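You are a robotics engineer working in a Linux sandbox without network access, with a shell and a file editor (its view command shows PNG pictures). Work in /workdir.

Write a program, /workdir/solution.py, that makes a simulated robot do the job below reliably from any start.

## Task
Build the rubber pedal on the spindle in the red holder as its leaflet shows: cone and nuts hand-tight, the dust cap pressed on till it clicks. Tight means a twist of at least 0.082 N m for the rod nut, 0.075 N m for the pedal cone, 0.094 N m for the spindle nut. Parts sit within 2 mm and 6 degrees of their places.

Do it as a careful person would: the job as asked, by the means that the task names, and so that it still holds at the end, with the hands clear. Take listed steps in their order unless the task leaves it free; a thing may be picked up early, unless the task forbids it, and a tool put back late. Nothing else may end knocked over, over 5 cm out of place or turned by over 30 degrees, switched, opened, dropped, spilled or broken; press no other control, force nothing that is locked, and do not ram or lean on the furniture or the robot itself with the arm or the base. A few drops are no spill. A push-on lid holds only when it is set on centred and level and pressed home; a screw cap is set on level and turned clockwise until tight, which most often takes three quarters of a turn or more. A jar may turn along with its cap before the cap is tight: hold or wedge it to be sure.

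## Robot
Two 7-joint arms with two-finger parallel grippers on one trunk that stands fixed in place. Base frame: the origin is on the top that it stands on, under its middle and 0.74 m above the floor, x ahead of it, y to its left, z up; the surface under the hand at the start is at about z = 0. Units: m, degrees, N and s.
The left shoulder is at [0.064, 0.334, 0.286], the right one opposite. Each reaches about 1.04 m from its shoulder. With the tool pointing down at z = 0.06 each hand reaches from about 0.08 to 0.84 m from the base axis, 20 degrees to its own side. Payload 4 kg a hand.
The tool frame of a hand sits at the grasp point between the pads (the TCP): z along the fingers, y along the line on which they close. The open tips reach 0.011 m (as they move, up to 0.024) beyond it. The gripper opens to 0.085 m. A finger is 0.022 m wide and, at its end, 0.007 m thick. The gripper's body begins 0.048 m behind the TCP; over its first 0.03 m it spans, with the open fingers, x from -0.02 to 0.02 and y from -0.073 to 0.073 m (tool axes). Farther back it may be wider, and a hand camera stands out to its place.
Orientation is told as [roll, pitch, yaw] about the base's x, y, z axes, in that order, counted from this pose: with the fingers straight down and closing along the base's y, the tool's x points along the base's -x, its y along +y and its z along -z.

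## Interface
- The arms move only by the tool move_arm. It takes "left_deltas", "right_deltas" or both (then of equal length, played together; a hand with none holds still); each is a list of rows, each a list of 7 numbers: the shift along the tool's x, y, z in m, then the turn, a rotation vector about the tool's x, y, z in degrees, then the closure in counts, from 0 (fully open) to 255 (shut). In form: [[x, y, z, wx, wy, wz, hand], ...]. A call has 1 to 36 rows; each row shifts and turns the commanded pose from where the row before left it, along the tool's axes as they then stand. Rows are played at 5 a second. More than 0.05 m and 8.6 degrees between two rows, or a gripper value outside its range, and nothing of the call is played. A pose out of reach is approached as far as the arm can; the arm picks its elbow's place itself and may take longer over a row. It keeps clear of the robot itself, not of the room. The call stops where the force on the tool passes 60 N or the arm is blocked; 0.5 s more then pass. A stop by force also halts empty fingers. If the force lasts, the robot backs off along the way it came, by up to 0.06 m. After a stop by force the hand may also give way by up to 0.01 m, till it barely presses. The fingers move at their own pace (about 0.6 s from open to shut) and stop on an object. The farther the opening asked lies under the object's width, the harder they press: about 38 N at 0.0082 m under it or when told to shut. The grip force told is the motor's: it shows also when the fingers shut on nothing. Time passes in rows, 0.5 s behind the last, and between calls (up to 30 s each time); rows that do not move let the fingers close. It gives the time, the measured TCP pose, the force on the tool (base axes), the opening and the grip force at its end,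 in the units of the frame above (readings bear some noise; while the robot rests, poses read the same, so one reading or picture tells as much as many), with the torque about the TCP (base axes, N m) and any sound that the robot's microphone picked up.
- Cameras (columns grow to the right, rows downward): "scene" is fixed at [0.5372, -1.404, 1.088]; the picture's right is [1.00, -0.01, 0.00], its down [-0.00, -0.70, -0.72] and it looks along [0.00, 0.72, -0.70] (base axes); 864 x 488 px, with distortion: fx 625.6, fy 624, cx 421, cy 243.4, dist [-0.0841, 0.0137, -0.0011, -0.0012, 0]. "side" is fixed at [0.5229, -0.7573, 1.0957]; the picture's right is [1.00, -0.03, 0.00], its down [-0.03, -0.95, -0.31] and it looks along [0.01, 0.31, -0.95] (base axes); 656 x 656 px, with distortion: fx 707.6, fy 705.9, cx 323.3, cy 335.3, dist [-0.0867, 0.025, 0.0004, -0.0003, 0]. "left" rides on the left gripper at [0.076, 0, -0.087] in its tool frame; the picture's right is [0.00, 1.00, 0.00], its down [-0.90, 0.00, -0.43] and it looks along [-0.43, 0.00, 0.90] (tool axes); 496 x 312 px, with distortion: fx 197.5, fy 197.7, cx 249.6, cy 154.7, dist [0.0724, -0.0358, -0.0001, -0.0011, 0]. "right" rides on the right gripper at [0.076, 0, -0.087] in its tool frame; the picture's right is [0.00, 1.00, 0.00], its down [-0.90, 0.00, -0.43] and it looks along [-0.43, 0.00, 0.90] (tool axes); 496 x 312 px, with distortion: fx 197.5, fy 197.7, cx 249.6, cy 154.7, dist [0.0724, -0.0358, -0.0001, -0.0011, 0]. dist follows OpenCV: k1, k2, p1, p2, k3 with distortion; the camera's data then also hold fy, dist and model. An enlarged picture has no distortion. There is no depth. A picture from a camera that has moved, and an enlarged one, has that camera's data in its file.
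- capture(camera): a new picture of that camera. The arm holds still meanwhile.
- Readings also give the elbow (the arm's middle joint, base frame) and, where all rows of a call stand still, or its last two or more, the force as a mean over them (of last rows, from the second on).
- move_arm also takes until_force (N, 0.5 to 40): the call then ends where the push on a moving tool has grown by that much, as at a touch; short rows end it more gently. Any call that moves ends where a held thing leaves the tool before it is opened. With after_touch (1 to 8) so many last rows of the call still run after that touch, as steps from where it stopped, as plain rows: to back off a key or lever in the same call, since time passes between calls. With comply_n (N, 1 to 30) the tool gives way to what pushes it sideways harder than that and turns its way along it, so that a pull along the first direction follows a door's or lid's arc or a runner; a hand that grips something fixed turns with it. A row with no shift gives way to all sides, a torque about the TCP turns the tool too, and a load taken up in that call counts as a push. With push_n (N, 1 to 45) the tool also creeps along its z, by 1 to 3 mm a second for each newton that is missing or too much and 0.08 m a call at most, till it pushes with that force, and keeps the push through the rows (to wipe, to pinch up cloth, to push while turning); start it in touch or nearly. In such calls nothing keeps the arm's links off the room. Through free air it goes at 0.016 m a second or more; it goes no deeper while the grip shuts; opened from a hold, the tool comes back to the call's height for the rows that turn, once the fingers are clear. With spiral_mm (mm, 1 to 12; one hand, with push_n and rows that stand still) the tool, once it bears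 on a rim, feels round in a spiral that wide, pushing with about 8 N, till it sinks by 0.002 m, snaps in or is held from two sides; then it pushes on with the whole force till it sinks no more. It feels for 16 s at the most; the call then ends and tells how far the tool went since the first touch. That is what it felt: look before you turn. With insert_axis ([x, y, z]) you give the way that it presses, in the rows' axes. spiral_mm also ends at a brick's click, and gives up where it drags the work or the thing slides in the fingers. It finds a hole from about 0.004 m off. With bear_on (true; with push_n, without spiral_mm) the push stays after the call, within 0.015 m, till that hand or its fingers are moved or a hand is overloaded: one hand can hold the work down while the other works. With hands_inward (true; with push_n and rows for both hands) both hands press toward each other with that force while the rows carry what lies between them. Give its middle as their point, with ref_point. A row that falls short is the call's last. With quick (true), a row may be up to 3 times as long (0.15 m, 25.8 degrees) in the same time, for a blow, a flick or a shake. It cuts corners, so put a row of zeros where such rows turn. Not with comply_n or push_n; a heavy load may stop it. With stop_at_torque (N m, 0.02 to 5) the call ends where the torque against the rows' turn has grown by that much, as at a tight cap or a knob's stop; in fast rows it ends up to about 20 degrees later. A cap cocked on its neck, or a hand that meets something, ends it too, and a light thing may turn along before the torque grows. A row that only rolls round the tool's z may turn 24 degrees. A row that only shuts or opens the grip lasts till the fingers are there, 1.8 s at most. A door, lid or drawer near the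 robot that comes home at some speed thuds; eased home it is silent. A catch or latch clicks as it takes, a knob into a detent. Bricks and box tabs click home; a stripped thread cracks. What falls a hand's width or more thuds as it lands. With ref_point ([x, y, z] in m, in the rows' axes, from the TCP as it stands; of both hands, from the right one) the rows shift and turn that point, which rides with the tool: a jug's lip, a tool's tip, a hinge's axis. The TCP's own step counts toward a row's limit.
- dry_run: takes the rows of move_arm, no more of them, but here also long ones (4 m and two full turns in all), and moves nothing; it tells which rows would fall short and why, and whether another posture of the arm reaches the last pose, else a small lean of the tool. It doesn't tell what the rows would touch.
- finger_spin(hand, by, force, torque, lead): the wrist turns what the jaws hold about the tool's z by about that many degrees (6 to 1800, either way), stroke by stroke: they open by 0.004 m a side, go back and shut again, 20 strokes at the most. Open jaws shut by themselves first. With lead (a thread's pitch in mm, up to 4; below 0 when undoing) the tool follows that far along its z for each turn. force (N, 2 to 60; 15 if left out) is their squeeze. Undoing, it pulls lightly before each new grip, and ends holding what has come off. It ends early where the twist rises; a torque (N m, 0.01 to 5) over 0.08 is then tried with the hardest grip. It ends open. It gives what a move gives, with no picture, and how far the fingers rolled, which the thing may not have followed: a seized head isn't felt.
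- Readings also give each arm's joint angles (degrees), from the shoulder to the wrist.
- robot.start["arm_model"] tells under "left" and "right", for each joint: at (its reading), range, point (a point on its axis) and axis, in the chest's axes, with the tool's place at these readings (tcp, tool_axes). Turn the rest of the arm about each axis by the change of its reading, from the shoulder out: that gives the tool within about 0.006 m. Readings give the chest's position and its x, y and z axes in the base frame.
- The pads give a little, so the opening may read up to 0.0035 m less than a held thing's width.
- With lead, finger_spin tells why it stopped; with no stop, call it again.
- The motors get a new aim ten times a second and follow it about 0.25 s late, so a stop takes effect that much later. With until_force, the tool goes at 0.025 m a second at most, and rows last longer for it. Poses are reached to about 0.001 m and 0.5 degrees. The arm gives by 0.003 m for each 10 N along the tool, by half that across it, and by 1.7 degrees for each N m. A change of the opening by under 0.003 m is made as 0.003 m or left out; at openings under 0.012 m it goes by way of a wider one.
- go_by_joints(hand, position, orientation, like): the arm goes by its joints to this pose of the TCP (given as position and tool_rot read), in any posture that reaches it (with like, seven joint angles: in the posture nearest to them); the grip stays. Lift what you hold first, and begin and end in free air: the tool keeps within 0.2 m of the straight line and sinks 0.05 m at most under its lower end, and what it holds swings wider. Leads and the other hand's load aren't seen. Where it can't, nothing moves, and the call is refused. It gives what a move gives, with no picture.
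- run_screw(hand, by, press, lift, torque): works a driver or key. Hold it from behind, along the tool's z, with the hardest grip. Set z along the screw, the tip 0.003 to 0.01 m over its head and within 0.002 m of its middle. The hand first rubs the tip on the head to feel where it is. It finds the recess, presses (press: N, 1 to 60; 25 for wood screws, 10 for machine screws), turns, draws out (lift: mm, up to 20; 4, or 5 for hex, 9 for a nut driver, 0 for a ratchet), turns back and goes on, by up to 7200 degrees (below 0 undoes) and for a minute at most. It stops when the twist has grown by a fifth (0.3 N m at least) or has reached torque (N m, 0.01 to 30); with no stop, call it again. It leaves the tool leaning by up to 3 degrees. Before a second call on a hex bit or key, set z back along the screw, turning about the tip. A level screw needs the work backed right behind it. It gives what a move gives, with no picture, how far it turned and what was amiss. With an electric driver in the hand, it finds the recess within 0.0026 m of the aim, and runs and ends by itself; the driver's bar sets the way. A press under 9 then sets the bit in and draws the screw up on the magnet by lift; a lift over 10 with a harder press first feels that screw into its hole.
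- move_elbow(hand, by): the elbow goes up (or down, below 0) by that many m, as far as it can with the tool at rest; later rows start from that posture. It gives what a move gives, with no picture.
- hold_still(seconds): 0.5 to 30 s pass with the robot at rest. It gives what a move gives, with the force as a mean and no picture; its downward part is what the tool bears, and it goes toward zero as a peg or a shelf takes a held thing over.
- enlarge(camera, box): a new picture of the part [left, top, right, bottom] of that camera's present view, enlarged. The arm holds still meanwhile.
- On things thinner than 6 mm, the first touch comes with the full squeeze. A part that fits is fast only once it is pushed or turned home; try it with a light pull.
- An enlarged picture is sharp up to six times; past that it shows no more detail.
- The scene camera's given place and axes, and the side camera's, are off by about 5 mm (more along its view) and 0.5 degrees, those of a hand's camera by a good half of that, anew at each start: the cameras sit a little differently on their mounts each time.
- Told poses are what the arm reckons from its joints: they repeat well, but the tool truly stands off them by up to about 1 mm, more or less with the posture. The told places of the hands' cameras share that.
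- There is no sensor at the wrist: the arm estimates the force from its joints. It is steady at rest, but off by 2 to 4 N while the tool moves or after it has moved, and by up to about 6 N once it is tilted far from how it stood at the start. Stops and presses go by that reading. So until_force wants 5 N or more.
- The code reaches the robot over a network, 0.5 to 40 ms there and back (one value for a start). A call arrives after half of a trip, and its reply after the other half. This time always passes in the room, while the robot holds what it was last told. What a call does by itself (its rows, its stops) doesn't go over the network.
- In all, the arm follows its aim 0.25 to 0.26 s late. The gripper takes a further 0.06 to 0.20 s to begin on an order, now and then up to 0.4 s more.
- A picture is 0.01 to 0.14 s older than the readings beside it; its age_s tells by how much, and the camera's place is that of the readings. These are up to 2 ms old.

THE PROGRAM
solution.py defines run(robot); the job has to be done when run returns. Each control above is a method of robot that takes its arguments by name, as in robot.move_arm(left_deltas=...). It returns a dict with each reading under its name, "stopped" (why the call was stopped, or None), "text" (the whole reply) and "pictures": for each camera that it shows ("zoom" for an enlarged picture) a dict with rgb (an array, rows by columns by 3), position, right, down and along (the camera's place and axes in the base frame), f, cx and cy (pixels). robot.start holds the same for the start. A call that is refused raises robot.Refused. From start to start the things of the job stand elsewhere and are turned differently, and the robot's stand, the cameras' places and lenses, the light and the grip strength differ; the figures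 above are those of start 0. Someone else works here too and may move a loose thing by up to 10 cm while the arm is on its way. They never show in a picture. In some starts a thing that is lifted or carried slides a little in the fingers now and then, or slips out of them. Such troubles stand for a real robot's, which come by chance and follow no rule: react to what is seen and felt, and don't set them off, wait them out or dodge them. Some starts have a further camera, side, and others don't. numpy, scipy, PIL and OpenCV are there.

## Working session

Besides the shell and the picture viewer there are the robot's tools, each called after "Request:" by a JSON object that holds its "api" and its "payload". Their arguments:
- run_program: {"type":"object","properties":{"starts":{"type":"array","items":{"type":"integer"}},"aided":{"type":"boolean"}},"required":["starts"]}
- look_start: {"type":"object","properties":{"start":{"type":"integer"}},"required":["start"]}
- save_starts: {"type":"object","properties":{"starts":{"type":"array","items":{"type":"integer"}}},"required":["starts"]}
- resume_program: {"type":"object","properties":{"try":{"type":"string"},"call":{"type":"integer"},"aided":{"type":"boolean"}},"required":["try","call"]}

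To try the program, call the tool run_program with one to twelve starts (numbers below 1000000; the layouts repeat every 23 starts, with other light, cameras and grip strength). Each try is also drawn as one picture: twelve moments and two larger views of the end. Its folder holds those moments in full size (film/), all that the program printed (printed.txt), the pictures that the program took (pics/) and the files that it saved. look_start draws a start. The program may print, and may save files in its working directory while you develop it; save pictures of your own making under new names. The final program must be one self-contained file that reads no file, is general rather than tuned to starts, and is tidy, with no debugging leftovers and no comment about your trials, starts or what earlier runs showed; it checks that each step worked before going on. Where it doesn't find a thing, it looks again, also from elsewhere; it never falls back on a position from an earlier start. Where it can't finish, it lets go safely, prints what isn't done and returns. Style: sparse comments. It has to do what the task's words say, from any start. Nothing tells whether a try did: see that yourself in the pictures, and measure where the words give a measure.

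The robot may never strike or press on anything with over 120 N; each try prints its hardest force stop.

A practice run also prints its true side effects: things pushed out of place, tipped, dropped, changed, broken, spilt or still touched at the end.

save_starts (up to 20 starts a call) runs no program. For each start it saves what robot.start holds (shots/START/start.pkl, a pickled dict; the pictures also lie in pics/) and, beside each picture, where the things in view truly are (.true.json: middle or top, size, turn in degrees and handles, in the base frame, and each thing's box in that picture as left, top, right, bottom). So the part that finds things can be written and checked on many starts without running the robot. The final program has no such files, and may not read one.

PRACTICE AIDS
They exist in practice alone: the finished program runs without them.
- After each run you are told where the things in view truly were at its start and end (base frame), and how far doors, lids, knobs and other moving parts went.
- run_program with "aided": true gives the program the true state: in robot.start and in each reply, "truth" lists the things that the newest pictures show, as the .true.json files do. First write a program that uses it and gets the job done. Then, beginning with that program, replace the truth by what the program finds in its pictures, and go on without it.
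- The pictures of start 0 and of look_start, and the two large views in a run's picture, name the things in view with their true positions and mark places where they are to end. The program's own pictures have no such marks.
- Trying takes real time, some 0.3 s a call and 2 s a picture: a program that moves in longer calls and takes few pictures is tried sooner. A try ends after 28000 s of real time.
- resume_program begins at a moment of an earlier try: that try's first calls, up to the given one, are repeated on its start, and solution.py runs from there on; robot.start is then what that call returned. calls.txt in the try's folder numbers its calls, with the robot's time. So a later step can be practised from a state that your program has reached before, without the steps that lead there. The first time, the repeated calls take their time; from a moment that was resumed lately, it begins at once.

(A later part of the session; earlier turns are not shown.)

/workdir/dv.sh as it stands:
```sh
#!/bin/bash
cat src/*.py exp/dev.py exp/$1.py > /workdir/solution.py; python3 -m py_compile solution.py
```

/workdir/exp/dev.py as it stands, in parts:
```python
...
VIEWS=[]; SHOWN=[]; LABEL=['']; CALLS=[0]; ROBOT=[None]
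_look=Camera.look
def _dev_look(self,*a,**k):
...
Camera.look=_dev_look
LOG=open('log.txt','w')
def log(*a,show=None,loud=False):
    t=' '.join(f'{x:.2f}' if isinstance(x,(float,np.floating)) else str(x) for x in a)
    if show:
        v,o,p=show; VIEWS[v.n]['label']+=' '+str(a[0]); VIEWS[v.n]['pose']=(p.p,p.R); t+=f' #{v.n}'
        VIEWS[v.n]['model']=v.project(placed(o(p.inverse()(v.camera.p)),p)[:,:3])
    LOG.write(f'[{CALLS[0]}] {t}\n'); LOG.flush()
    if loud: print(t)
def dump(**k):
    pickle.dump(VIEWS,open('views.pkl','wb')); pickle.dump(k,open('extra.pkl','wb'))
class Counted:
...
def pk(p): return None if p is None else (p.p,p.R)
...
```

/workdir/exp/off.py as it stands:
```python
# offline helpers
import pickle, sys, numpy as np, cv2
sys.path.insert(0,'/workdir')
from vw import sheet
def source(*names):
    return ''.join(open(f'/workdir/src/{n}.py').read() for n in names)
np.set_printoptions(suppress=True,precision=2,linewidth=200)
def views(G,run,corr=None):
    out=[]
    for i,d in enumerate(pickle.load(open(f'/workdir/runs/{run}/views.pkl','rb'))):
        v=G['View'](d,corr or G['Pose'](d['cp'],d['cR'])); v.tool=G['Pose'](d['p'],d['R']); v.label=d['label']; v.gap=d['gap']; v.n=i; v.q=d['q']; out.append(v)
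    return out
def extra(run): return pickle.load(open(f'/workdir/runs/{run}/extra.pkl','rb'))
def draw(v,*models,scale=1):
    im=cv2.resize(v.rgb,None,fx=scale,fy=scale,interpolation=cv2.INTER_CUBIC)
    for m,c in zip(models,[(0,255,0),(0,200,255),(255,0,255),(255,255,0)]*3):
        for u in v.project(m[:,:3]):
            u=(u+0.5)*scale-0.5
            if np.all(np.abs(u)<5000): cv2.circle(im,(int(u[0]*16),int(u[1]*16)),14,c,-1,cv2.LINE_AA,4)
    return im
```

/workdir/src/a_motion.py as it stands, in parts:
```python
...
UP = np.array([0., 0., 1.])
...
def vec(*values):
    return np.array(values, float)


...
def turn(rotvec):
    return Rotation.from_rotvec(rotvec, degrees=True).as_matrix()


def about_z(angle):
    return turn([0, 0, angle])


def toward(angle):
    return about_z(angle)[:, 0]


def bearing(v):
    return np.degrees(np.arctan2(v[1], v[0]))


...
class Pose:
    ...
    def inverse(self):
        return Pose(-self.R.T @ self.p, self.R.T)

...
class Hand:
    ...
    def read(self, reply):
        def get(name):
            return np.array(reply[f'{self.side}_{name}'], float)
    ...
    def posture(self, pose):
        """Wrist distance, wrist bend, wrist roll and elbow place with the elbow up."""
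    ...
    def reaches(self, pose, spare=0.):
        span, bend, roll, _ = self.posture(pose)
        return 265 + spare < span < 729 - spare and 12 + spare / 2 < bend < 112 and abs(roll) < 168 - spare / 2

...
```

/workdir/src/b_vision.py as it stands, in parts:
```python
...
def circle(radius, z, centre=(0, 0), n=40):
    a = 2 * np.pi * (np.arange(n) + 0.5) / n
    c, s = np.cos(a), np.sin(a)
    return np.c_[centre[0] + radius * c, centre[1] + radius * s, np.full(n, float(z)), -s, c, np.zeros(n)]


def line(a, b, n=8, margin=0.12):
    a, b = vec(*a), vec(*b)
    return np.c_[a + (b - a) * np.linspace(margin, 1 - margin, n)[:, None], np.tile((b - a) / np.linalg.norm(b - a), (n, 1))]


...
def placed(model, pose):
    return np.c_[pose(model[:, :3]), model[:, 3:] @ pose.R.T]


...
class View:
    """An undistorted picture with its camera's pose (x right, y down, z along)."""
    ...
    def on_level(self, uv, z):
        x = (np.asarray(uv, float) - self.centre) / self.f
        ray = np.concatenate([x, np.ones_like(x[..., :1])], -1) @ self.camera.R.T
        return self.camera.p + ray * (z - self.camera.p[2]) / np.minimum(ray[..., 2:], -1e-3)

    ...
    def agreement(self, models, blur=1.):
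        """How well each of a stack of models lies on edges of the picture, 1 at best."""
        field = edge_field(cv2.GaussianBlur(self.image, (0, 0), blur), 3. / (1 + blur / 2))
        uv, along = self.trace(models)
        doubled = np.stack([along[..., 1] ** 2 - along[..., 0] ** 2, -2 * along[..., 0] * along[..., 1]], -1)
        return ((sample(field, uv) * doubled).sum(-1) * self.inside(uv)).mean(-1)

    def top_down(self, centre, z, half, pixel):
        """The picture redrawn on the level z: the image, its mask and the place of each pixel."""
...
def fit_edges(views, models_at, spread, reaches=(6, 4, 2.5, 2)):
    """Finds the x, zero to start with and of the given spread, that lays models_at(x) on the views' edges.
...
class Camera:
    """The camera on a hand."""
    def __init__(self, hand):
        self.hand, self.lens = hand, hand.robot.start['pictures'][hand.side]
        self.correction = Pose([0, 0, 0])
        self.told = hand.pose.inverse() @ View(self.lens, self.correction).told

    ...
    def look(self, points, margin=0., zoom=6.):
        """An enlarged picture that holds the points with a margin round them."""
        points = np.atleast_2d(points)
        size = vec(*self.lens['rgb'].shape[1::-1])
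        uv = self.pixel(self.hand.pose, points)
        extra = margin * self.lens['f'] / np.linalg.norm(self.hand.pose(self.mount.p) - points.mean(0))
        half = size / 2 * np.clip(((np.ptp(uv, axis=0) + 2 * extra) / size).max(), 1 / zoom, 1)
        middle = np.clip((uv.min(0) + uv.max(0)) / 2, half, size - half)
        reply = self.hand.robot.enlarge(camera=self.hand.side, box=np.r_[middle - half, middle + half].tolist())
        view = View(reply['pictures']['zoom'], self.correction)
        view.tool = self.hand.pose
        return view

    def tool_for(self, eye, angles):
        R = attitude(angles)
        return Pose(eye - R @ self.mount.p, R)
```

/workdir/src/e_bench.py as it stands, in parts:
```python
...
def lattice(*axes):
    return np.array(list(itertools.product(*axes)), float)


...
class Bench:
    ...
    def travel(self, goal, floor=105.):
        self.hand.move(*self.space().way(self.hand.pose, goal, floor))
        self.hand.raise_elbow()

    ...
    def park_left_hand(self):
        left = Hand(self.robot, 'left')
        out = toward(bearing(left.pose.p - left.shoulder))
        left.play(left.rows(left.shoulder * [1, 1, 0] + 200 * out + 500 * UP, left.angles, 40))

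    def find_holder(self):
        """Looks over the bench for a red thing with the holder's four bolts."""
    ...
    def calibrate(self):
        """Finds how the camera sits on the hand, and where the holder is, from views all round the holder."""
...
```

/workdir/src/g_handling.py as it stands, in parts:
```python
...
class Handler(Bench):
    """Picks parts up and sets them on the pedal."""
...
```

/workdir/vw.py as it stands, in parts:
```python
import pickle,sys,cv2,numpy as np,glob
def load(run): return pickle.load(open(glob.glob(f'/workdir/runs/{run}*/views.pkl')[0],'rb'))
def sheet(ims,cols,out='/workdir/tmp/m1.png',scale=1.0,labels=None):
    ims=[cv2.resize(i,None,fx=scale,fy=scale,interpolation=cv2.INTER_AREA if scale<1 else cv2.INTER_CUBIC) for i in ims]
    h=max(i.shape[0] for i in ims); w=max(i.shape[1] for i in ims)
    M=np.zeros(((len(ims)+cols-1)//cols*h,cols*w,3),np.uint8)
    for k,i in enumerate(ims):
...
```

Request:
{"api": "resume_program", "payload": {"try": "016_start0", "call": 619, "aided": true}}

```text
start 0: the program ran to its end; ended at 1528 s after 46 calls; force stops 0; side effects: none; picture: runs/020_start0/film.png
truly, at the start (base frame, m): dust seal middle [0.404, -0.333, 0.021], turned -36.0 degrees; pedal ball race middle [0.438, -0.358, 0.021], turned -36.0 degrees; inner plate middle [0.521, -0.26, 0.043], turned -55.0 degrees; pedal barrel middle [0.567, -0.233, 0.033], turned -3.0 degrees; tread block middle [0.587, -0.174, 0.033], turned 4.0 degrees; tread block middle [0.635, -0.262, 0.033], turned 73.0 degrees; pedal reflector middle [0.748, -0.331, 0.031], turned -46.0 degrees; pedal reflector middle [0.783, -0.366, 0.031], turned -46.0 degrees; outer plate middle [0.863, -0.455, 0.014],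 turned -45.0 degrees; race cup middle [0.703, -0.356, 0.005], turned -46.0 degrees; pedal ball race middle [0.472, -0.382, 0.021], turned -36.0 degrees; brass washer middle [0.506, -0.407, 0.02], turned -36.0 degrees; rod nut middle [0.488, -0.534, 0.004], turned 63.0 degrees; rod nut middle [0.842, -0.503, 0.004], turned 98.0 degrees; pedal cone middle [0.836, -0.632, 0.007], turned -120.0 degrees; spindle nut middle [0.74, -0.51, 0.004], turned -163.0 degrees
truly, at the end (base frame, m): inner plate middle [0.658, -0.389, 0.077], turned -45.0 degrees; pedal barrel middle [0.658, -0.389, 0.074], turned -14.0 degrees; tread block middle [0.679, -0.409, 0.074], turned -46.0 degrees; tread block middle [0.637, -0.368, 0.074], turned 135.0 degrees; pedal reflector middle [0.684, -0.415, 0.081], turned -46.0 degrees; pedal reflector middle [0.631, -0.362, 0.081], turned -45.0 degrees; outer plate middle [0.658, -0.389, 0.109], turned -45.0 degrees; race cup middle [0.657, -0.389, 0.112], turned 30.0 degrees; pedal ball race middle [0.657, -0.389, 0.114], turned -29.0 degrees; brass washer middle [0.658, -0.389, 0.128], turned -36.0 degrees; rod nut middle [0.678, -0.409, 0.114], turned 78.0 degrees; rod nut middle [0.842, -0.503, 0.004], turned 98.0 degrees; pedal cone middle [0.658, -0.389, 0.121], turned -129.0 degrees; spindle nut middle [0.658, -0.389, 0.133], turned 103.0 degrees; pedal dust cap middle [0.59, -0.309, 0.016], turned 106.0 degrees; slotted block middle [0.766, -0.349, 0.011], turned -46.0 degrees
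```

```bash
cd /workdir && cat runs/020_start0/log.txt | sed "s/('outer plate', -45.0), //; s/('rod nut', 78.0), //" | cut -c1-600
```

```text
[613] [('brass washer', -29.0), ('pedal cone', -125.0), ('spindle nut', -45.0)]
[615] spin 0.05 70.00 3 True [-79.1   0.1   0. ] None [('brass washer', -29.0), ('pedal cone', -125.0), ('spindle nut', -125.0)]
[618] spin 0.05 9.00 2 True [-17.8  -0.    0. ] None [('brass washer', -29.0), ('pedal cone', -125.0), ('spindle nut', -124.0)]
[621] spin 0.07 27.00 2 True [ 3.8 -0.   0.3] None [('brass washer', -30.0), ('pedal cone', -125.0), ('spindle nut', -139.0)]
[624] spin 0.08 2.00 2 True [-4.7  0.1 -0.2] None [('brass washer', -30.0), ('pedal cone', -125.0), ('spindle nut', -144.0)]
[627] spin 0.10 2.00 2 True [-7.7 -0.1 -0.2] None [('brass washer', -30.0), ('pedal cone', -125.0), ('spindle nut', -159.0)]
[630] spin 0.10 28.00 2 True [ 4.5 -0.   0.2] None [('brass washer', -35.0), ('pedal cone', -130.0), ('spindle nut', 167.0)]
[633] spin 0.12 22.00 2 True [-30.3   0.1   0.2] None [('brass washer', -34.0), ('pedal cone', -129.0), ('spindle nut', 164.0)]
[636] spin 0.12 1.00 2 True [-2.   0.1  0. ] None [('brass washer', -30.0), ('pedal cone', -125.0), ('spindle nut', 169.0)]
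[639] spin 0.15 22.00 2 True [-29.    0.1  -0.1] None [('brass washer', -34.0), ('pedal cone', -129.0), ('spindle nut', 165.0)]
[642] spin 0.15 32.00 2 True [ 7.7 -0.   0. ] None [('brass washer', -35.0), ('pedal cone', -130.0), ('spindle nut', 161.0)]
[645] spin 0.18 32.00 2 True [ 0.2 -0.   0.1] None [('brass washer', -35.0), ('pedal cone', -130.0), ('spindle nut', 154.0)]
[648] spin 0.20 105.00 4 True [-82.    0.2   0.2] None [('brass washer', -35.0), ('pedal cone', -129.0), ('spindle nut', 113.0)]
[651] spin 0.25 22.00 2 True [-26.5  -0.    0.2] None [('brass washer', -36.0), ('pedal cone', -130.0), ('spindle nut', 111.0)]
[654] spin 0.30 21.00 2 True [-32.8  -0.1   0.3] None [('brass washer', -36.0), ('pedal cone', -129.0), ('spindle nut', 103.0)]
```

```bash
cd /workdir && python3 - <<'E'
import json,glob,collections
c=collections.Counter()
for f in glob.glob('shots/*/pics/*.true.json')+glob.glob('runs/*/pics/*.true.json'):
    d=json.load(open(f)); 
    for t in (d if isinstance(d,list) else d.get('things',[])): c[t['name']]+=1
print(c)
d=json.load(open('shots/0/pics/000_scene.true.json')); print(type(d), str(d)[:700])
E
cat exp/e4.py; python3 vw.py 007_start1 | cut -c1-1500
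```

```text
Counter({'pedal ball race': 160, 'tread block': 160, 'pedal reflector': 160, 'rod nut': 160, 'dust seal': 80, 'inner plate': 80, 'pedal barrel': 80, 'outer plate': 80, 'race cup': 80, 'brass washer': 80, 'pedal cone': 80, 'spindle nut': 80})
<class 'dict'> {'time_s': 0.0, 'things': [{'name': 'dust seal', 'centre': [0.404, -0.333, 0.021], 'size': [0.024, 0.024, 0.004], 'yaw': -36.0, 'tilt': 0, 'foot_top_z': [0.019, 0.023], 'box': [352, 250, 361, 259]}, {'name': 'pedal ball race', 'centre': [0.438, -0.358, 0.021], 'size': [0.021, 0.021, 0.004], 'yaw': -36.0, 'tilt': 0, 'foot_top_z': [0.019, 0.023], 'box': [366, 258, 375, 265]}, {'name': 'inner plate', 'centre': [0.521, -0.26, 0.043], 'size': [0.084, 0.026, 0.087], 'yaw': -55.0, 'tilt': 0, 'foot_top_z': [0.0, 0.087], 'box': [394, 208, 417, 249]}, {'name': 'pedal barrel', 'centre': [0.567, -0.233, 0.033], 'size': [0.017, 0.017, 0.066], 'yaw': -3.0, 'tilt': 0, 'foot_top_z': [0.0, 0.066], 'box': [42
HOLDER=np.vstack([hexagon(9.85,0,(i*49,j*27)) for i in(-1,1) for j in(-1,1)])
def run(robot):
    A=Hand(robot,'right'); L=Hand(robot,'left'); cam=Camera(A)
    out=(L.pose.p-L.shoulder)*[1,1,0]; p=L.shoulder*[1,1,0]+200*out/np.linalg.norm(out)+[0,0,500]
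    L.play(L.rows(p,L.angles,40))
    A.move(cam.tool_for(vec(560,-420,480),[-10,15,0])); A.raise_elbow()
    LABEL[0]='wide'; v=cam.look(A.pose([0,0,300]),1000)
    im,mask,pl=v.top_down([650,-350],8,(350,350),2.)
    red=(mask&(im[...,0]>1.5*im[...,1])&(im[...,1]<1.35*im[...,2])&(im[...,0]>50)).astype(np.uint8)
    red=cv2.morphologyEx(red,cv2.MORPH_CLOSE,np.ones((5,5)))
    n,l,st,ce=cv2.connectedComponentsWithStats(red); best=[]
    for k in range(1,n):
        if 4000<st[k,4]*4<14000:
            c=pl[l==k].mean(0); LABEL[0]='cand'; w=cam.look(c,90)
            s,y,P=w.match(HOLDER,c,11,(25,25),0.8,range(-90,90,2)); i=np.unravel_index(s.argmax(),s.shape); best.append((s[i],P[i],y[i]))
    print([(round(b[0],2),b[1],b[2]) for b in best]); _,H,yaw=max(best,key=lambda b:b[0]); H=H*[1,1,0]
    LABEL[0]='finger'
    for sy in (-1,1): cam.look(A.pose([[11,sy*46,11],[11,sy*46,-27]]),4)
    A.grip(30); A.grip(30); cam.look(A.pose([[11,19,24],[11,-19,-14]]),4); A.grip(85.3)
    base=Pose(H,about_z(yaw)); corners=base([[i*57,j*35,10] for i in(-1,1) for j in(-1,1)])
    LABEL[0]='cal'
    for hd,tilt,back,z in ((-110,0,30,260),(-100,30,0,300),(-50,0,60,260),(-10,30,-40,300),(0,0,0,290),(50,0,50,260),(70,25,0,320),(100,0,30,290)):
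        t=cam.tool_for(H+toward(hd)*back+[0,0,z],[hd,tilt,0])
        if not A.reaches(t): print('skip',hd); continue
        A.move(t); A.raise_elbow(); cam.look(corners,4); cam.look(H+[0,0,138],10)
    LABEL[0]='survey'
    for u,w in ((-280,-60),(-130,-70),(40,-80),(230,-60)):
        eye=base([u,w,400])
        for tilt in (15,25,35,45):
            t=cam.tool_for(eye,[25 if u<100 else 5,tilt,0])
            if A.reaches(t,5): break
        else: print('skip',u); continue
        A.move(t); A.raise_elbow()
        LABEL[0]='swide'; cam.look(A.pose([0,0,300]),1000); LABEL[0]='survey'
        for du in (-70,70):
            for dv in (-150,0,150): cam.look(base([u+du,dv,0]),0,3)
    dump(truth=robot.start['truth'],H=H,yaw=yaw)
[(0, 'wide'), (1, 'cand'), (2, 'finger'), (3, 'finger'), (4, 'finger'), (5, 'cal'), (6, 'cal'), (7, 'cal'), (8, 'cal'), (9, 'cal'), (10, 'cal'), (11, 'cal'), (12, 'cal'), (13, 'cal'), (14, 'cal'), (15, 'cal'), (16, 'cal'), (17, 'cal'), (18, 'cal'), (19, 'cal'), (20, 'cal'), (21, 'swide'), (22, 'survey'), (23, 'survey'), (24, 'survey'), (25, 'survey'), (26, 'survey'), (27, 'survey'), (28, 'swide'), (29, 'survey'), (30, 'survey'), (31, 'survey'), (32, 'survey'), (33, 'survey'), (34, 'survey'), (35, 'swide'), (36, 'survey'), (37, 'survey'), (38, 'survey'), (39, 'survey'), (40, 'survey'), (41, 'survey'), (42, 'swide'), (43, 'survey'), (44, 'survey'), (45, 'survey'), (46, 'survey'), (47, 'survey'), (48, 'survey')]
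```

```bash
cd /workdir && cat > tmp/t22.py <<'E'
import pickle,numpy as np,cv2
from vw import sheet
ims=[]
for s in range(20):
    st=pickle.load(open(f'shots/{s}/start.pkl','rb'))
    ims.append(st['pictures']['scene']['rgb'][0:330,300:780])
sheet(ims[:12],3,scale=0.95,labels=list(range(12)))
E
./py tmp/t22.py
```

```text
(no output)
```

View /workdir/tmp/m1.png

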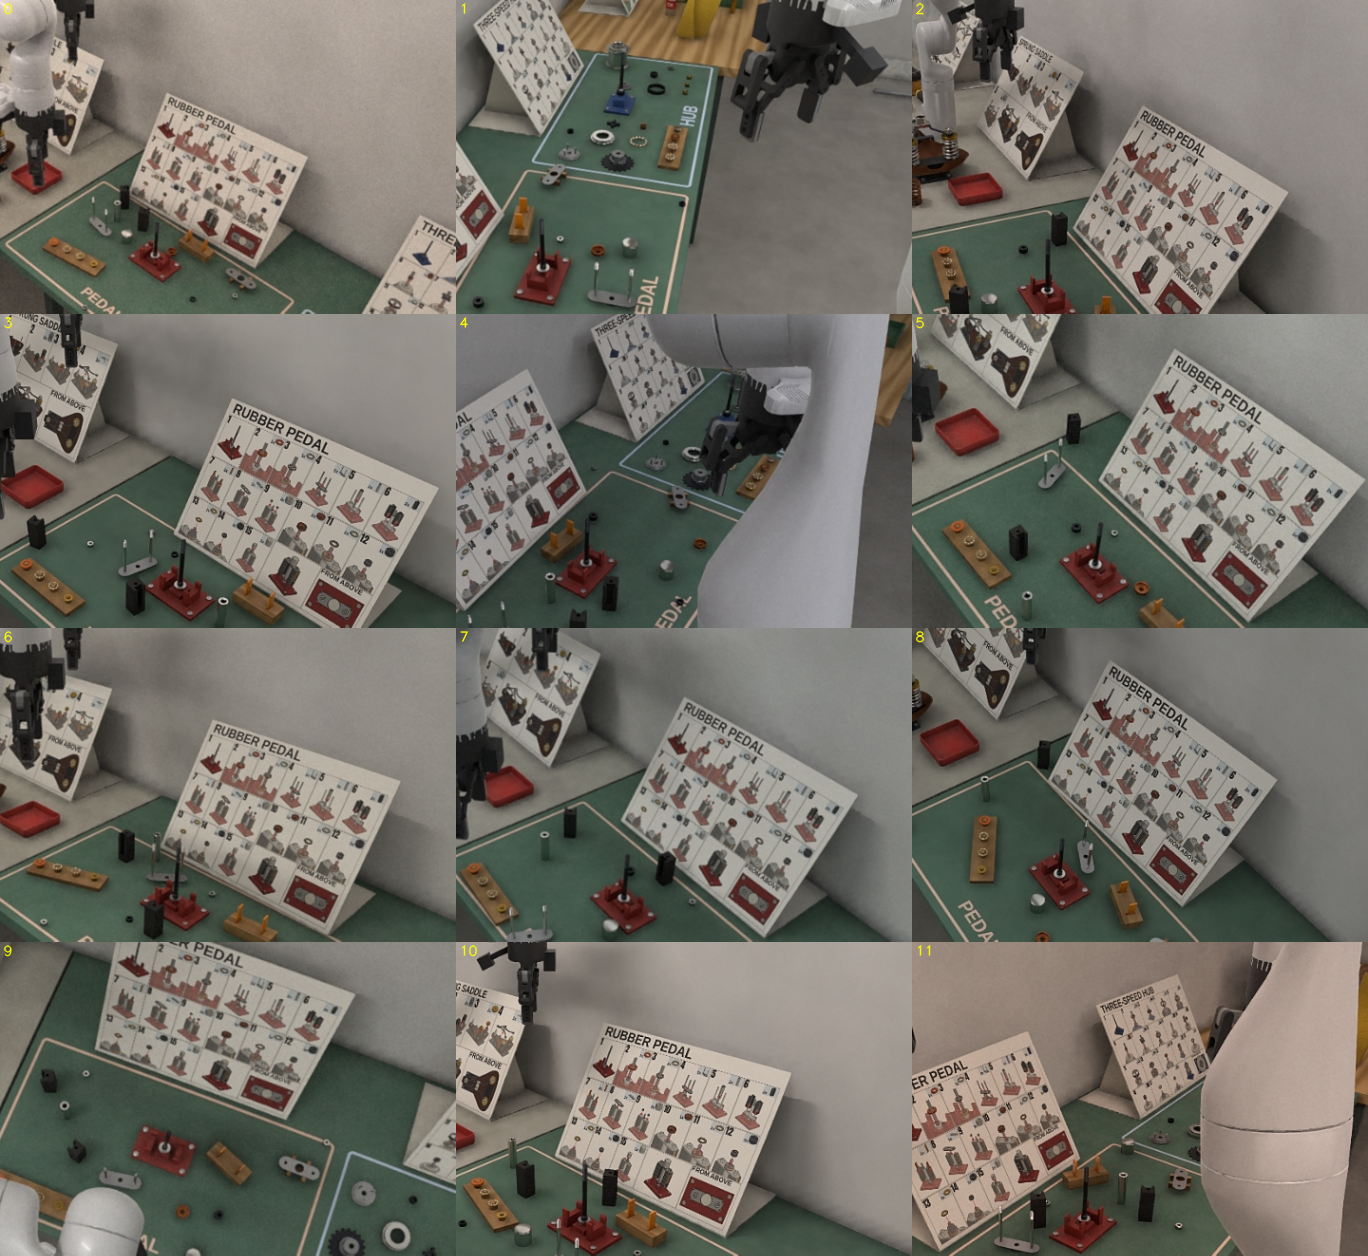

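```bash
cd /workdir && cat > tmp/t23.py <<'E'
import json,numpy as np,cv2
im=np.full((900,1100,3),255,np.uint8)
col={'dust seal':(0,128,255),'pedal ball race':(0,200,200),'brass washer':(0,200,200),'inner plate':(255,0,0),'pedal barrel':(255,128,0),'tread block':(0,0,0),'pedal reflector':(0,0,255),'outer plate':(255,0,255),'race cup':(0,100,200),'rod nut':(128,128,128),'pedal cone':(0,128,0),'spindle nut':(0,200,0)}
P=lambda x,y:(int(x),int(150-y))
for s in range(20):
    for t in json.load(open(f'shots/{s}/pics/000_scene.true.json'))['things']:
        cv2.circle(im,P(1000*t['centre'][0],1000*t['centre'][1]),4,col[t['name']],-1)
for r in range(200,1100,100): cv2.circle(im,P(62,-335),r,(200,200,200),1)
for b in range(-45,61,15): cv2.line(im,P(62,-335),P(62+1100*np.cos(np.radians(b)),-335+1100*np.sin(np.radians(b))),(200,200,200),1)
cv2.drawMarker(im,P(657,-389),(0,0,255),0,30,2)
cv2.imwrite('tmp/m1.png',cv2.resize(im,None,fx=.7,fy=.7,interpolation=cv2.INTER_AREA))
E
./py tmp/t23.py
```

```text
(no output)
```

View /workdir/tmp/m1.png

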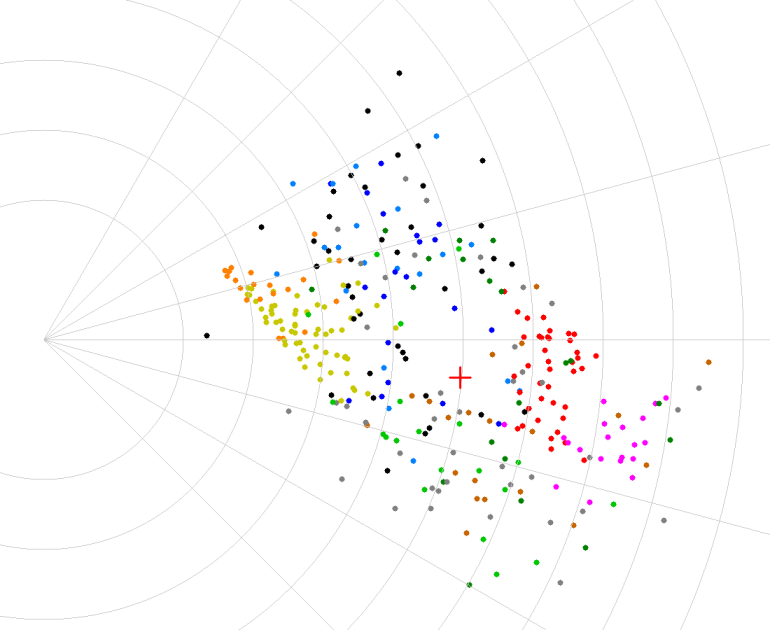

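```bash
cd /workdir && python3 - <<'E'
s=open('src/b_vision.py').read()
s=s.replace("""        reply = self.hand.robot.enlarge(camera=self.hand.side, box=np.r_[middle - half, middle + half].tolist())
        view = View(reply['pictures']['zoom'], self.correction)
        view.tool = self.hand.pose
        return view
""","""        return View(self.enlarged(middle, half), self.correction)

    def enlarged(self, middle, half):
        return self.hand.robot.enlarge(camera=self.hand.side, box=np.r_[middle - half, middle + half].tolist())['pictures']['zoom']

    def panorama(self, f=620.):
        \"\"\"All that the camera sees ahead of the fingers, pieced together from six enlarged pictures.\"\"\"
        size, centre = vec(*self.lens['rgb'].shape[1::-1]), f * vec(1.04, 0.73)
        canvas = np.zeros((int(0.8 * f), int(2.08 * f), 3), np.uint8)
        for middle in itertools.product((0.21, 0.79, 0.5), (0.41, 0.16)):
            tile = self.enlarged(size * middle, size * 0.16)
            scale = f / tile['f']
            shift = centre - scale * vec(tile['cx'], tile['cy'])
            cv2.warpAffine(tile['rgb'], np.c_[scale * np.eye(2), shift], canvas.shape[1::-1], canvas, borderMode=cv2.BORDER_TRANSPARENT)
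        return View({**tile, 'rgb': canvas, 'f': f, 'cx': centre[0], 'cy': centre[1]}, self.correction)
""")
open('src/b_vision.py','w').write(s)
s=open('src/g_handling.py').read()
s=s.replace("view.tool","hand.pose")
open('src/g_handling.py','w').write(s)
s=open('exp/dev.py').read()
a=s.index("_look=Camera.look"); b=s.index("LOG=open")
s=s[:a]+'''def _recorded(f):
    def g(self,*a,**k):
        v=f(self,*a,**k); v.label=LABEL[0]; v.gap=self.hand.gap; v.q=self.hand.joints
        VIEWS.append(dict(jpg=cv2.imencode('.jpg',v.rgb,[1,97,cv2.IMWRITE_JPEG_SAMPLING_FACTOR,cv2.IMWRITE_JPEG_SAMPLING_FACTOR_444])[1],f=v.f,cx=v.centre[0],cy=v.centre[1],position=v.told.p/1000,right=v.told.R[:,0],down=v.told.R[:,1],along=v.told.R[:,2],label=v.label,gap=v.gap,q=v.q,p=self.hand.pose.p,R=self.hand.pose.R,cp=self.correction.p,cR=self.correction.R))
        v.n=len(VIEWS)-1
        return v
    return g
Camera.look=_recorded(Camera.look); Camera.panorama=_recorded(Camera.panorama)
'''+s[b:]
open('exp/dev.py','w').write(s)
s=open('vw.py').read()
s=s.replace("def load(run): return pickle.load(open(glob.glob(f'/workdir/runs/{run}*/views.pkl')[0],'rb'))","""def load(run):
    V=pickle.load(open((glob.glob(f'/workdir/runs/{run}/views.pkl') or glob.glob(f'/workdir/runs/{run}*/views.pkl'))[0],'rb'))
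    for v in V:
        if 'jpg' in v: v['rgb']=cv2.imdecode(v['jpg'],1)
    return V""")
open('vw.py','w').write(s)
s=open('exp/off.py').read()
s=s.replace("from vw import sheet","from vw import sheet,load").replace("enumerate(pickle.load(open(f'/workdir/runs/{run}/views.pkl','rb')))","enumerate(load(run))")
open('exp/off.py','w').write(s)
E
cat > exp/e14.py <<'E'
STATIONS=((30,-300,10),(-5,-300,10),(-22,-110,20),(2,-130,20),(27,-130,20),(3,55,30),(-16,100,25))
def run(robot):
    robot=Counted(robot); job=Handler(robot); hand=job.hand
    try:
        job.park_left_hand(); job.find_holder(); job.calibrate()
        log('cal',job.camera.correction.p,job.holder.p,job.holder.yaw)
        away=(job.holder.p-hand.shoulder)*[1,1,0]; LABEL[0]='pano'
        for side,out,tilt in STATIONS:
            h=bearing(away)+side
            eye=hand.shoulder*[1,1,0]+(np.linalg.norm(away)+out)*toward(h)+420*UP
            t=job.camera.tool_for(eye,[h,tilt,0]); log(side,out,hand.reaches(t),hand.posture(t)[:3])
            job.travel(t); job.camera.panorama()
    except Trouble as e: log('TROUBLE',e,loud=True)
    finally: dump(holder=pk(job.holder))
E
./dv.sh e14; df -h /workdir | tail -1; du -sh runs
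```

```text
/dev/vda        252G  2.1G   80G   3% /
571M	runs
```

Request:
{"api": "run_program", "payload": {"starts": [0,2]}}

```text
start 0: the program ran to its end; ended at 49 s after 80 calls; force stops 0; side effects: none; picture: runs/021_start0/film.png
truly, at the start (base frame, m): dust seal middle [0.404, -0.333, 0.021], turned -36.0 degrees; pedal ball race middle [0.438, -0.358, 0.021], turned -36.0 degrees; inner plate middle [0.521, -0.26, 0.043], turned -55.0 degrees; pedal barrel middle [0.567, -0.233, 0.033], turned -3.0 degrees; tread block middle [0.587, -0.174, 0.033], turned 4.0 degrees; tread block middle [0.635, -0.262, 0.033], turned 73.0 degrees; pedal reflector middle [0.748, -0.331, 0.031], turned -46.0 degrees; pedal reflector middle [0.783, -0.366, 0.031], turned -46.0 degrees; outer plate middle [0.863, -0.455, 0.014], turned -45.0 degrees; race cup middle [0.703, -0.356, 0.005], turned -46.0 degrees; pedal ball race middle [0.472, -0.382, 0.021], turned -36.0 degrees; brass washer middle [0.506, -0.407, 0.02], turned -36.0 degrees; rod nut middle [0.488, -0.534, 0.004], turned 63.0 degrees; rod nut middle [0.842, -0.503, 0.004], turned 98.0 degrees; pedal cone middle [0.836, -0.632, 0.007], turned -120.0 degrees; spindle nut middle [0.74, -0.51, 0.004], turned -163.0 degrees
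truly, at the end (base frame, m): dust seal middle [0.404, -0.333, 0.021], turned -36.0 degrees; pedal ball race middle [0.438, -0.358, 0.021], turned -36.0 degrees; inner plate middle [0.521, -0.26, 0.043], turned -55.0 degrees; pedal barrel middle [0.567, -0.233, 0.033], turned -3.0 degrees; tread block middle [0.587, -0.174, 0.033], turned 4.0 degrees; tread block middle [0.635, -0.262, 0.033], turned 73.0 degrees; pedal reflector middle [0.748, -0.331, 0.031], turned -46.0 degrees; pedal reflector middle [0.783, -0.366, 0.031], turned -46.0 degrees; outer plate middle [0.863, -0.455, 0.014], turned -45.0 degrees; race cup middle [0.703, -0.356, 0.005], turned -46.0 degrees; pedal ball race middle [0.472, -0.382, 0.021], turned -36.0 degrees; brass washer middle [0.506, -0.407, 0.02], turned -36.0 degrees; rod nut middle [0.488, -0.534, 0.004], turned 63.0 degrees; rod nut middle [0.842, -0.503, 0.004], turned 98.0 degrees; pedal cone middle [0.836, -0.632, 0.007], turned -120.0 degrees; spindle nut middle [0.74, -0.51, 0.004], turned -163.0 degrees

start 2: the program ran to its end; ended at 49 s after 79 calls; force stops 0; side effects: none; picture: runs/021_start2/film.png
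truly, at the start (base frame, m): dust seal middle [0.411, -0.263, 0.021], turned -50.0 degrees; pedal ball race middle [0.438, -0.295, 0.021], turned -50.0 degrees; inner plate middle [0.712, -0.455, 0.043], turned 42.0 degrees; pedal barrel middle [0.59, -0.508, 0.033], turned -18.0 degrees; tread block middle [0.533, -0.418, 0.033], turned 98.0 degrees; tread block middle [0.604, -0.115, 0.033], turned 137.0 degrees; pedal reflector middle [0.77, -0.33, 0.031], turned -72.0 degrees; pedal reflector middle [0.785, -0.377, 0.031], turned -72.0 degrees; outer plate middle [0.918, -0.447, 0.014], turned -59.0 degrees; race cup middle [1.012, -0.367, 0.005], turned 37.0 degrees; pedal ball race middle [0.465, -0.327, 0.021], turned -50.0 degrees; brass washer middle [0.492, -0.36, 0.02], turned -50.0 degrees; rod nut middle [0.629, -0.411, 0.004], turned 131.0 degrees; rod nut middle [0.759, -0.531, 0.004], turned 128.0 degrees; pedal cone middle [0.55, -0.179, 0.007], turned 74.0 degrees; spindle nut middle [0.606, -0.549, 0.004], turned -180.0 degrees
truly, at the end (base frame, m): dust seal middle [0.411, -0.263, 0.021], turned -50.0 degrees; pedal ball race middle [0.438, -0.295, 0.021], turned -50.0 degrees; inner plate middle [0.712, -0.455, 0.043], turned 42.0 degrees; pedal barrel middle [0.59, -0.508, 0.033], turned -18.0 degrees; tread block middle [0.533, -0.418, 0.033], turned 98.0 degrees; tread block middle [0.604, -0.115, 0.033], turned 137.0 degrees; pedal reflector middle [0.77, -0.33, 0.031], turned -72.0 degrees; pedal reflector middle [0.785, -0.377, 0.031], turned -72.0 degrees; outer plate middle [0.918, -0.447, 0.014], turned -59.0 degrees; race cup middle [1.012, -0.367, 0.005], turned 37.0 degrees; pedal ball race middle [0.465, -0.327, 0.021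], turned -50.0 degrees; brass washer middle [0.492, -0.36, 0.02], turned -50.0 degrees; rod nut middle [0.629, -0.411, 0.004], turned 131.0 degrees; rod nut middle [0.759, -0.531, 0.004], turned 128.0 degrees; pedal cone middle [0.55, -0.179, 0.007], turned 74.0 degrees; spindle nut middle [0.606, -0.549, 0.004], turned -180.0 degrees
```

```bash
cd /workdir && cat runs/021_start2/log.txt; python3 vw.py 021_start2 | tail -c 200; python3 - <<'E'
from vw import *
V=[v for v in load('021_start2') if v['label']=='pano']
sheet([v['rgb'] for v in V],2,scale=0.6)
E
```

```text
[30] cal [ 1.28 -3.13 -0.54] [ 658.18 -318.47   -0.19] -44.91
[30] 30 -300 True (np.float64(385.42699843795464), np.float64(69.17152022586637), np.float64(-0.5285436007113157))
[37] -5 -300 True (np.float64(385.4269984379545), np.float64(69.17152022586633), np.float64(-0.5285436007113286))
[44] -22 -110 True (np.float64(461.69493897396853), np.float64(51.19547945431759), np.float64(-0.3267256571355159))
[51] 2 -130 True (np.float64(447.4001247125459), np.float64(50.94782309373411), np.float64(-0.34817626889237296))
[58] 27 -130 True (np.float64(447.40012471254585), np.float64(50.947823093734115), np.float64(-0.3481762688923636))
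[65] 3 55 True (np.float64(551.864656506898), np.float64(42.26358942767782), np.float64(-0.27125416493905513))
[72] -16 100 True (np.float64(610.491125269007), np.float64(54.96131593236013), np.float64(-0.20460609917742853))
'), (8, ''), (9, ''), (10, ''), (11, ''), (12, ''), (13, ''), (14, ''), (15, ''), (16, ''), (17, ''), (18, 'pano'), (19, 'pano'), (20, 'pano'), (21, 'pano'), (22, 'pano'), (23, 'pano'), (24, 'pano')]
```

View /workdir/tmp/m1.png

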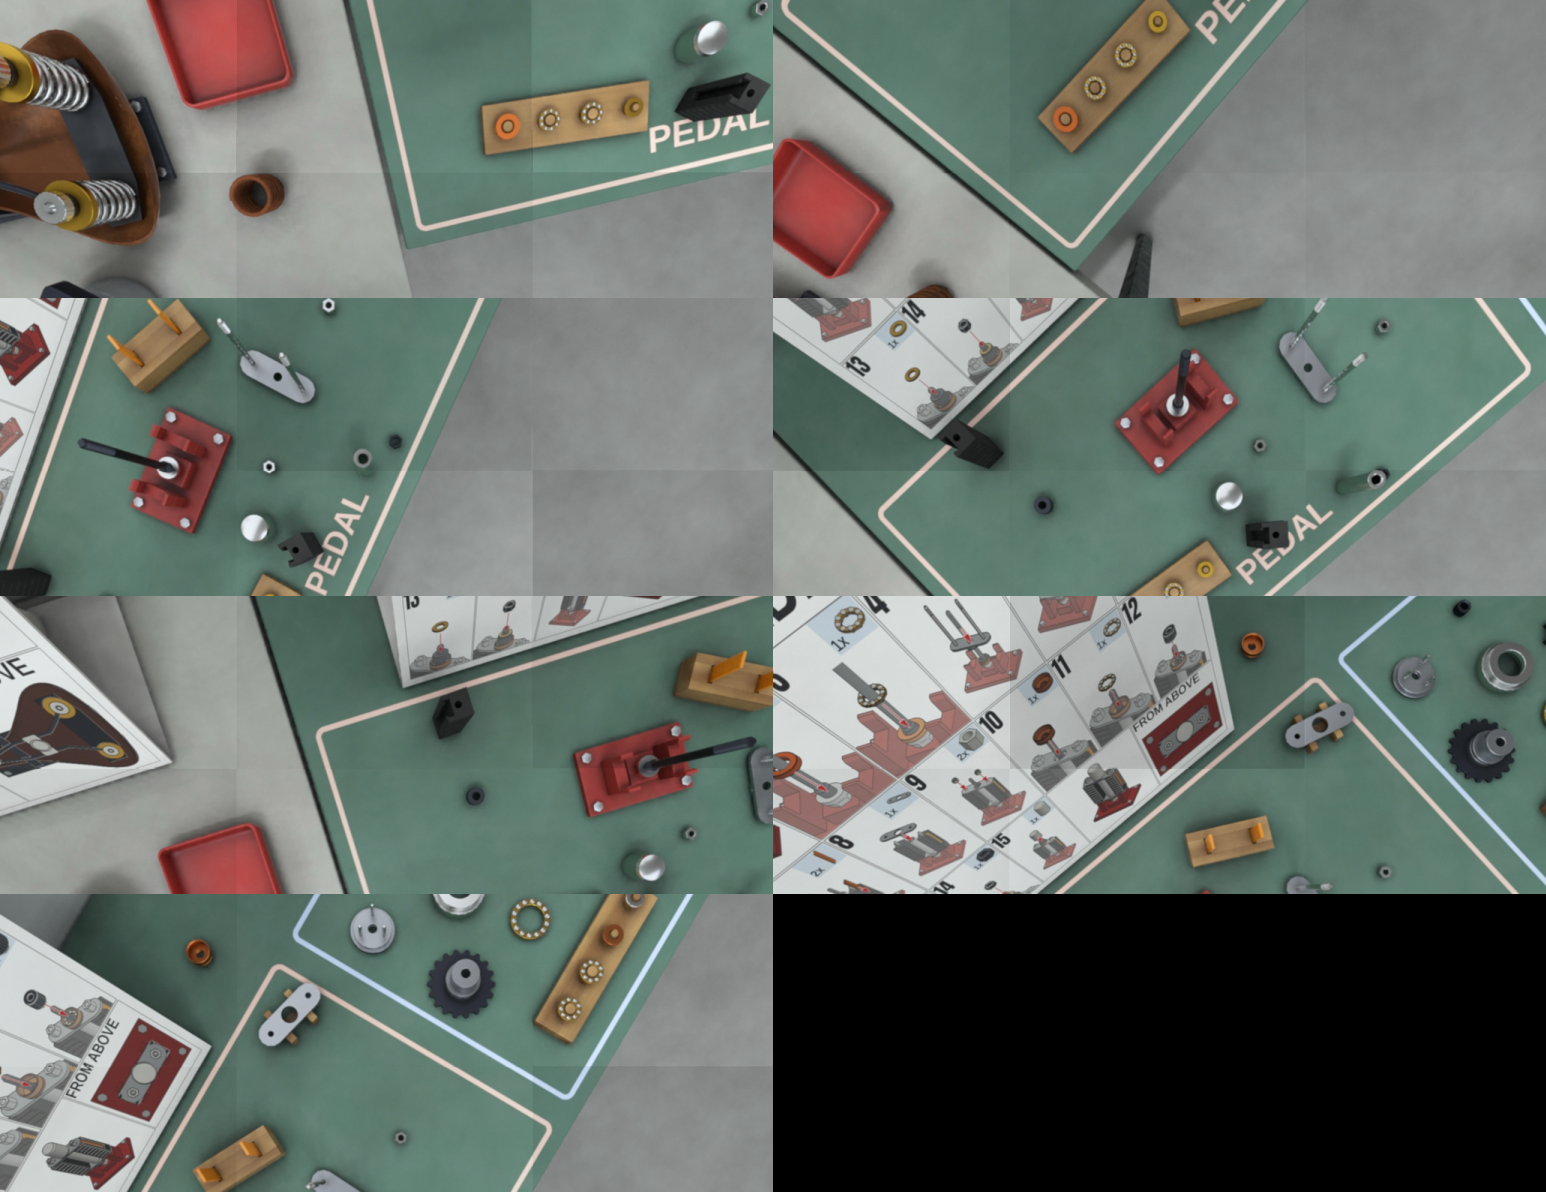

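```bash
cd /workdir && cat > tmp/t24.py <<'E'
from exp.off import *
G={}; exec(source('a_motion','b_vision','c_space','d_parts','e_bench'),G); globals().update(G)
def fixed(s,cam):
    c=dict(pickle.load(open(f'shots/{s}/start.pkl','rb'))['pictures'][cam])
    K=np.array([[c['f'],0,c['cx']],[0,c['fy'],c['cy']],[0,0,1]]); K2=K.copy(); K2[1,1]=c['f']
    c['rgb']=cv2.undistort(c['rgb'],K,np.array(c['dist']),None,K2)
    return View(c,Pose([0,0,0]))
def leaf(x):
    P=Pose([x[0],x[1],0],about_z(x[2])); w,L,a,z0=x[3:7]; d=vec(0,np.sin(np.radians(a)),np.cos(np.radians(a)))*L
    A,B=vec(-w,0,z0),vec(w,0,z0)
    return placed(np.vstack([line(A,B,30,.03),line(A,A+d,20,.03),line(B,B+d,20,.03),line(A+d,B+d,30,.03)]),P)
if __name__=='__main__':
    V=views(G,'021_start2'); P=[v for v in V if v.label=='pano']
    a=P[4].on_level(vec(403,687-596)/.6,2); b=P[6].on_level(vec(211,1047-894)/.6,2); print(a,b,np.linalg.norm(a-b),bearing(b-a))
    sc=fixed(2,'scene'); m=(a+b)/2
    best=max((sc.agreement(leaf([*m[:2],bearing(b-a),np.linalg.norm(a-b)/2,L,an,2]),2.),L,an) for L in range(200,360,4) for an in range(10,50,1)); print(best)
    x0=vec(*m[:2],bearing(b-a),np.linalg.norm(a-b)/2,best[1],best[2],2)
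    vs=P[2:]+[sc]
    x,share=fit_edges(vs,lambda x:[leaf(x0+x)]*len(vs),[5,5,2,5,10,3,3],(12,8,6,4,3)); print(x0+x,share)
    H=Pose(*extra('021_start2')['holder']); print(H.inverse()([*(x0+x)[:2],0]))
    sheet([draw(v,leaf(x0+x)) for v in (P[3],P[4],P[5],P[6],sc,V[0])],2,scale=.55)
E
./py tmp/t24.py
```

```text
[616.22 -54.86   2.  ] [ 910.82 -351.25    2.  ] 417.8926024407527 -45.174013588562424
(np.float64(0.8606637740061812), 296, 28)
[ 762.65 -204.1   -45.03  210.31  291.75   29.68    4.69] 0.34833333333333333
[ -6.76 154.76   0.19]
```

View /workdir/tmp/m1.png

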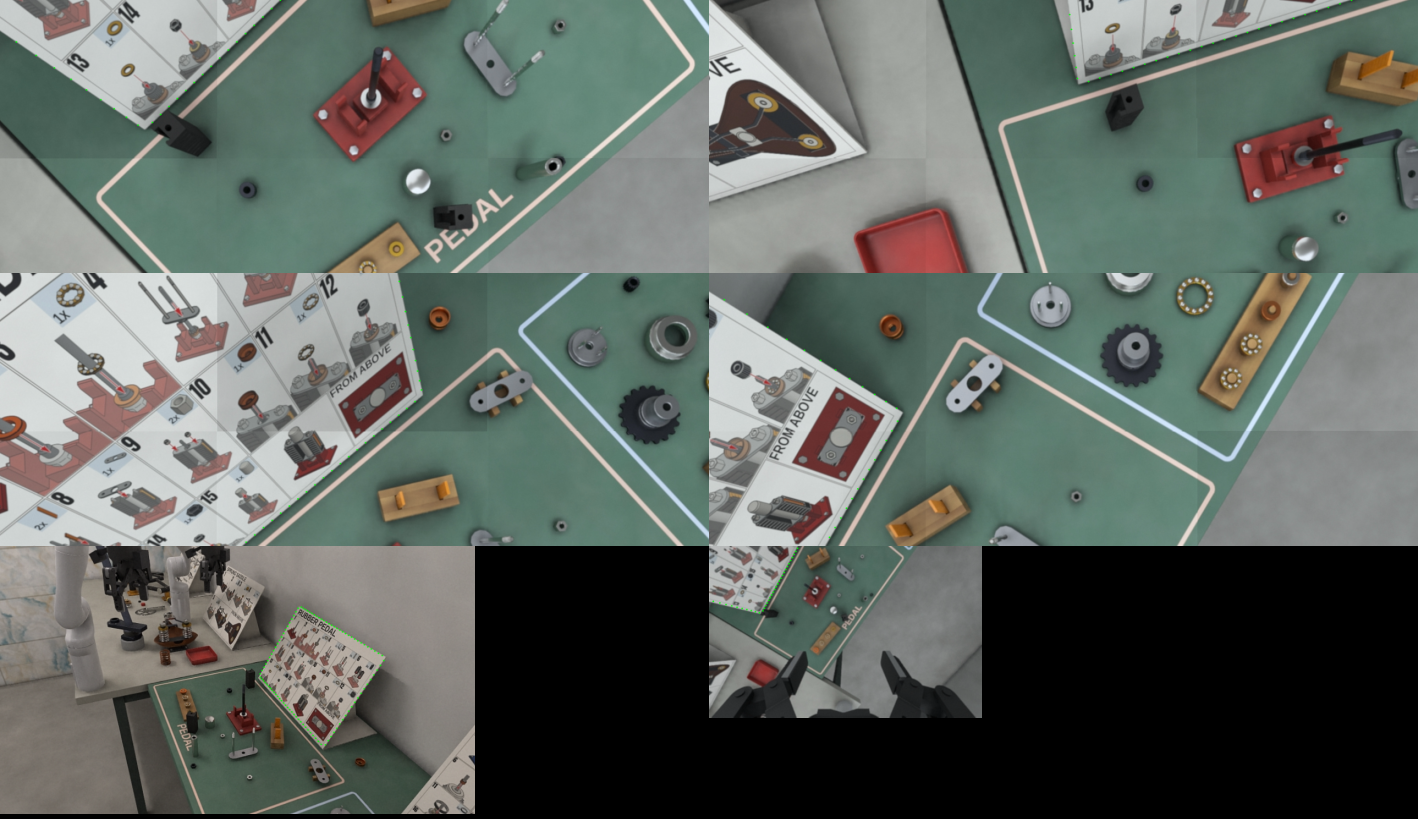

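```bash
cd /workdir && cat > tmp/t25.py <<'E'
from tmp.t24 import *
import json
Hs=[]
for s in range(20):
    v=fixed(s,'scene'); im,mask,pl=v.top_down([650,-350],8,(200,200),2.)
    r,g,b=im.transpose(2,0,1)
    red=cv2.morphologyEx(np.uint8(mask&(r>1.6*g)&(g<1.35*b)&(r>30)),cv2.MORPH_CLOSE,np.ones((5,5)))
    n,l,st,ce=cv2.connectedComponentsWithStats(red)
    ks=[k for k in range(1,n) if st[k,4]>900]
    c=min((pl[l==k].mean(0) for k in ks),key=lambda c:c[0]+c[1],default=vec(0,0,0)); Hs.append(c[:2])
print(np.array(Hs).round().tolist())
class FakeHand(Hand):
    def __init__(s): s.shoulder=vec(62,-335,286)
hand=FakeHand(); mount=Pose([76,0,-86],turn([-20,-20,88.4]))
cam=Camera.__new__(Camera); cam.told=mount; cam.correction=Pose([0,0,0])
H0=[Pose([x,y,0],about_z(-45)) for x,y in ((657,-389),(658,-318),(600,-370),(700,-370))]
pts=lattice(range(-440,381,20),range(-250,281,20),[20]); pts=pts[~((np.abs(pts[:,0])<215)&(pts[:,1]>160))]
w=np.array([np.mean([(200<np.linalg.norm((H(p)-hand.shoulder)[:2])<970) for H in H0]) for p in pts])
C=[];Q=[]
for u,v,h,t in itertools.product(range(-400,300,40),range(-320,81,40),range(0,136,15),(10,20,30)):
    if not all(hand.reaches(cam.tool_for(H([u,v,420]),[h-45,t,0]),8) for H in H0): continue
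    c=cam.tool_for(vec(u,v,420),[h,t,0])@mount; d=c.inverse()(pts); x=d[:,:2]/d[:,2:]
    seen=(np.abs(x[:,0])<0.92)&(x[:,1]>-0.66)&(x[:,1]<0.0)&(d[:,2]>0)
    s=np.linspace(0,1,40)[:,None,None]; ray=pts+(c.p-pts)*s
    occ=((np.abs(ray[...,0])<215)&(ray[...,2]<260)&(ray[...,1]>150+0.577*ray[...,2])&(ray[...,1]<330)).any(0)
    ang=np.degrees(np.arctan2(np.linalg.norm(pts[:,:2]-c.p[:2],axis=1),400))
    C.append((u,v,h,t)); Q.append(seen*~occ*np.clip((52-ang)/25,0,1))
Q=np.array(Q); print(Q.shape)
def val(a,b): return ((np.sqrt(a)+0.35*b)*w).sum(-1)
N=7; rng=np.random.default_rng(0); best=(0,)
for trial in range(6):
    sel=list(rng.integers(len(C),size=N))
    for it in range(4):
        for k in range(N):
            o=np.sort(Q[sel[:k]+sel[k+1:]],0); a,b=o[-1],o[-2]
            sel[k]=val(np.maximum(a,Q),np.maximum(b,np.minimum(a,Q))).argmax()
    o=np.sort(Q[sel],0); best=max(best,(val(o[-1],o[-2]),list(sel)))
sel=best[1]; o=np.sort(Q[sel],0); print(sorted(C[i] for i in sel),((o[-1]>0.2)*w).sum()/w.sum(),((o[-2]>0.2)*w).sum()/w.sum()); print(pts[(o[-1]<0.2)&(w>0.5)][:,:2].astype(int).tolist())
E
./py tmp/t25.py
```

```text
[[642.0, -399.0], [668.0, -307.0], [662.0, -336.0], [666.0, -317.0], [656.0, -316.0], [657.0, -323.0], [667.0, -401.0], [661.0, -336.0], [643.0, -387.0], [659.0, -319.0], [647.0, -297.0], [666.0, -319.0], [658.0, -323.0], [662.0, -323.0], [655.0, -315.0], [695.0, -351.0], [663.0, -326.0], [653.0, -321.0], [660.0, -254.0], [655.0, -325.0]]
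(4716, 1008)
[(-360, 40, 0, 10), (-320, 80, 45, 20), (-280, -120, 60, 10), (40, -80, 15, 10), (80, -160, 90, 10), (80, 0, 90, 20), (200, -40, 15, 20)] 0.9997390396659708 0.9668580375782881
[]
```

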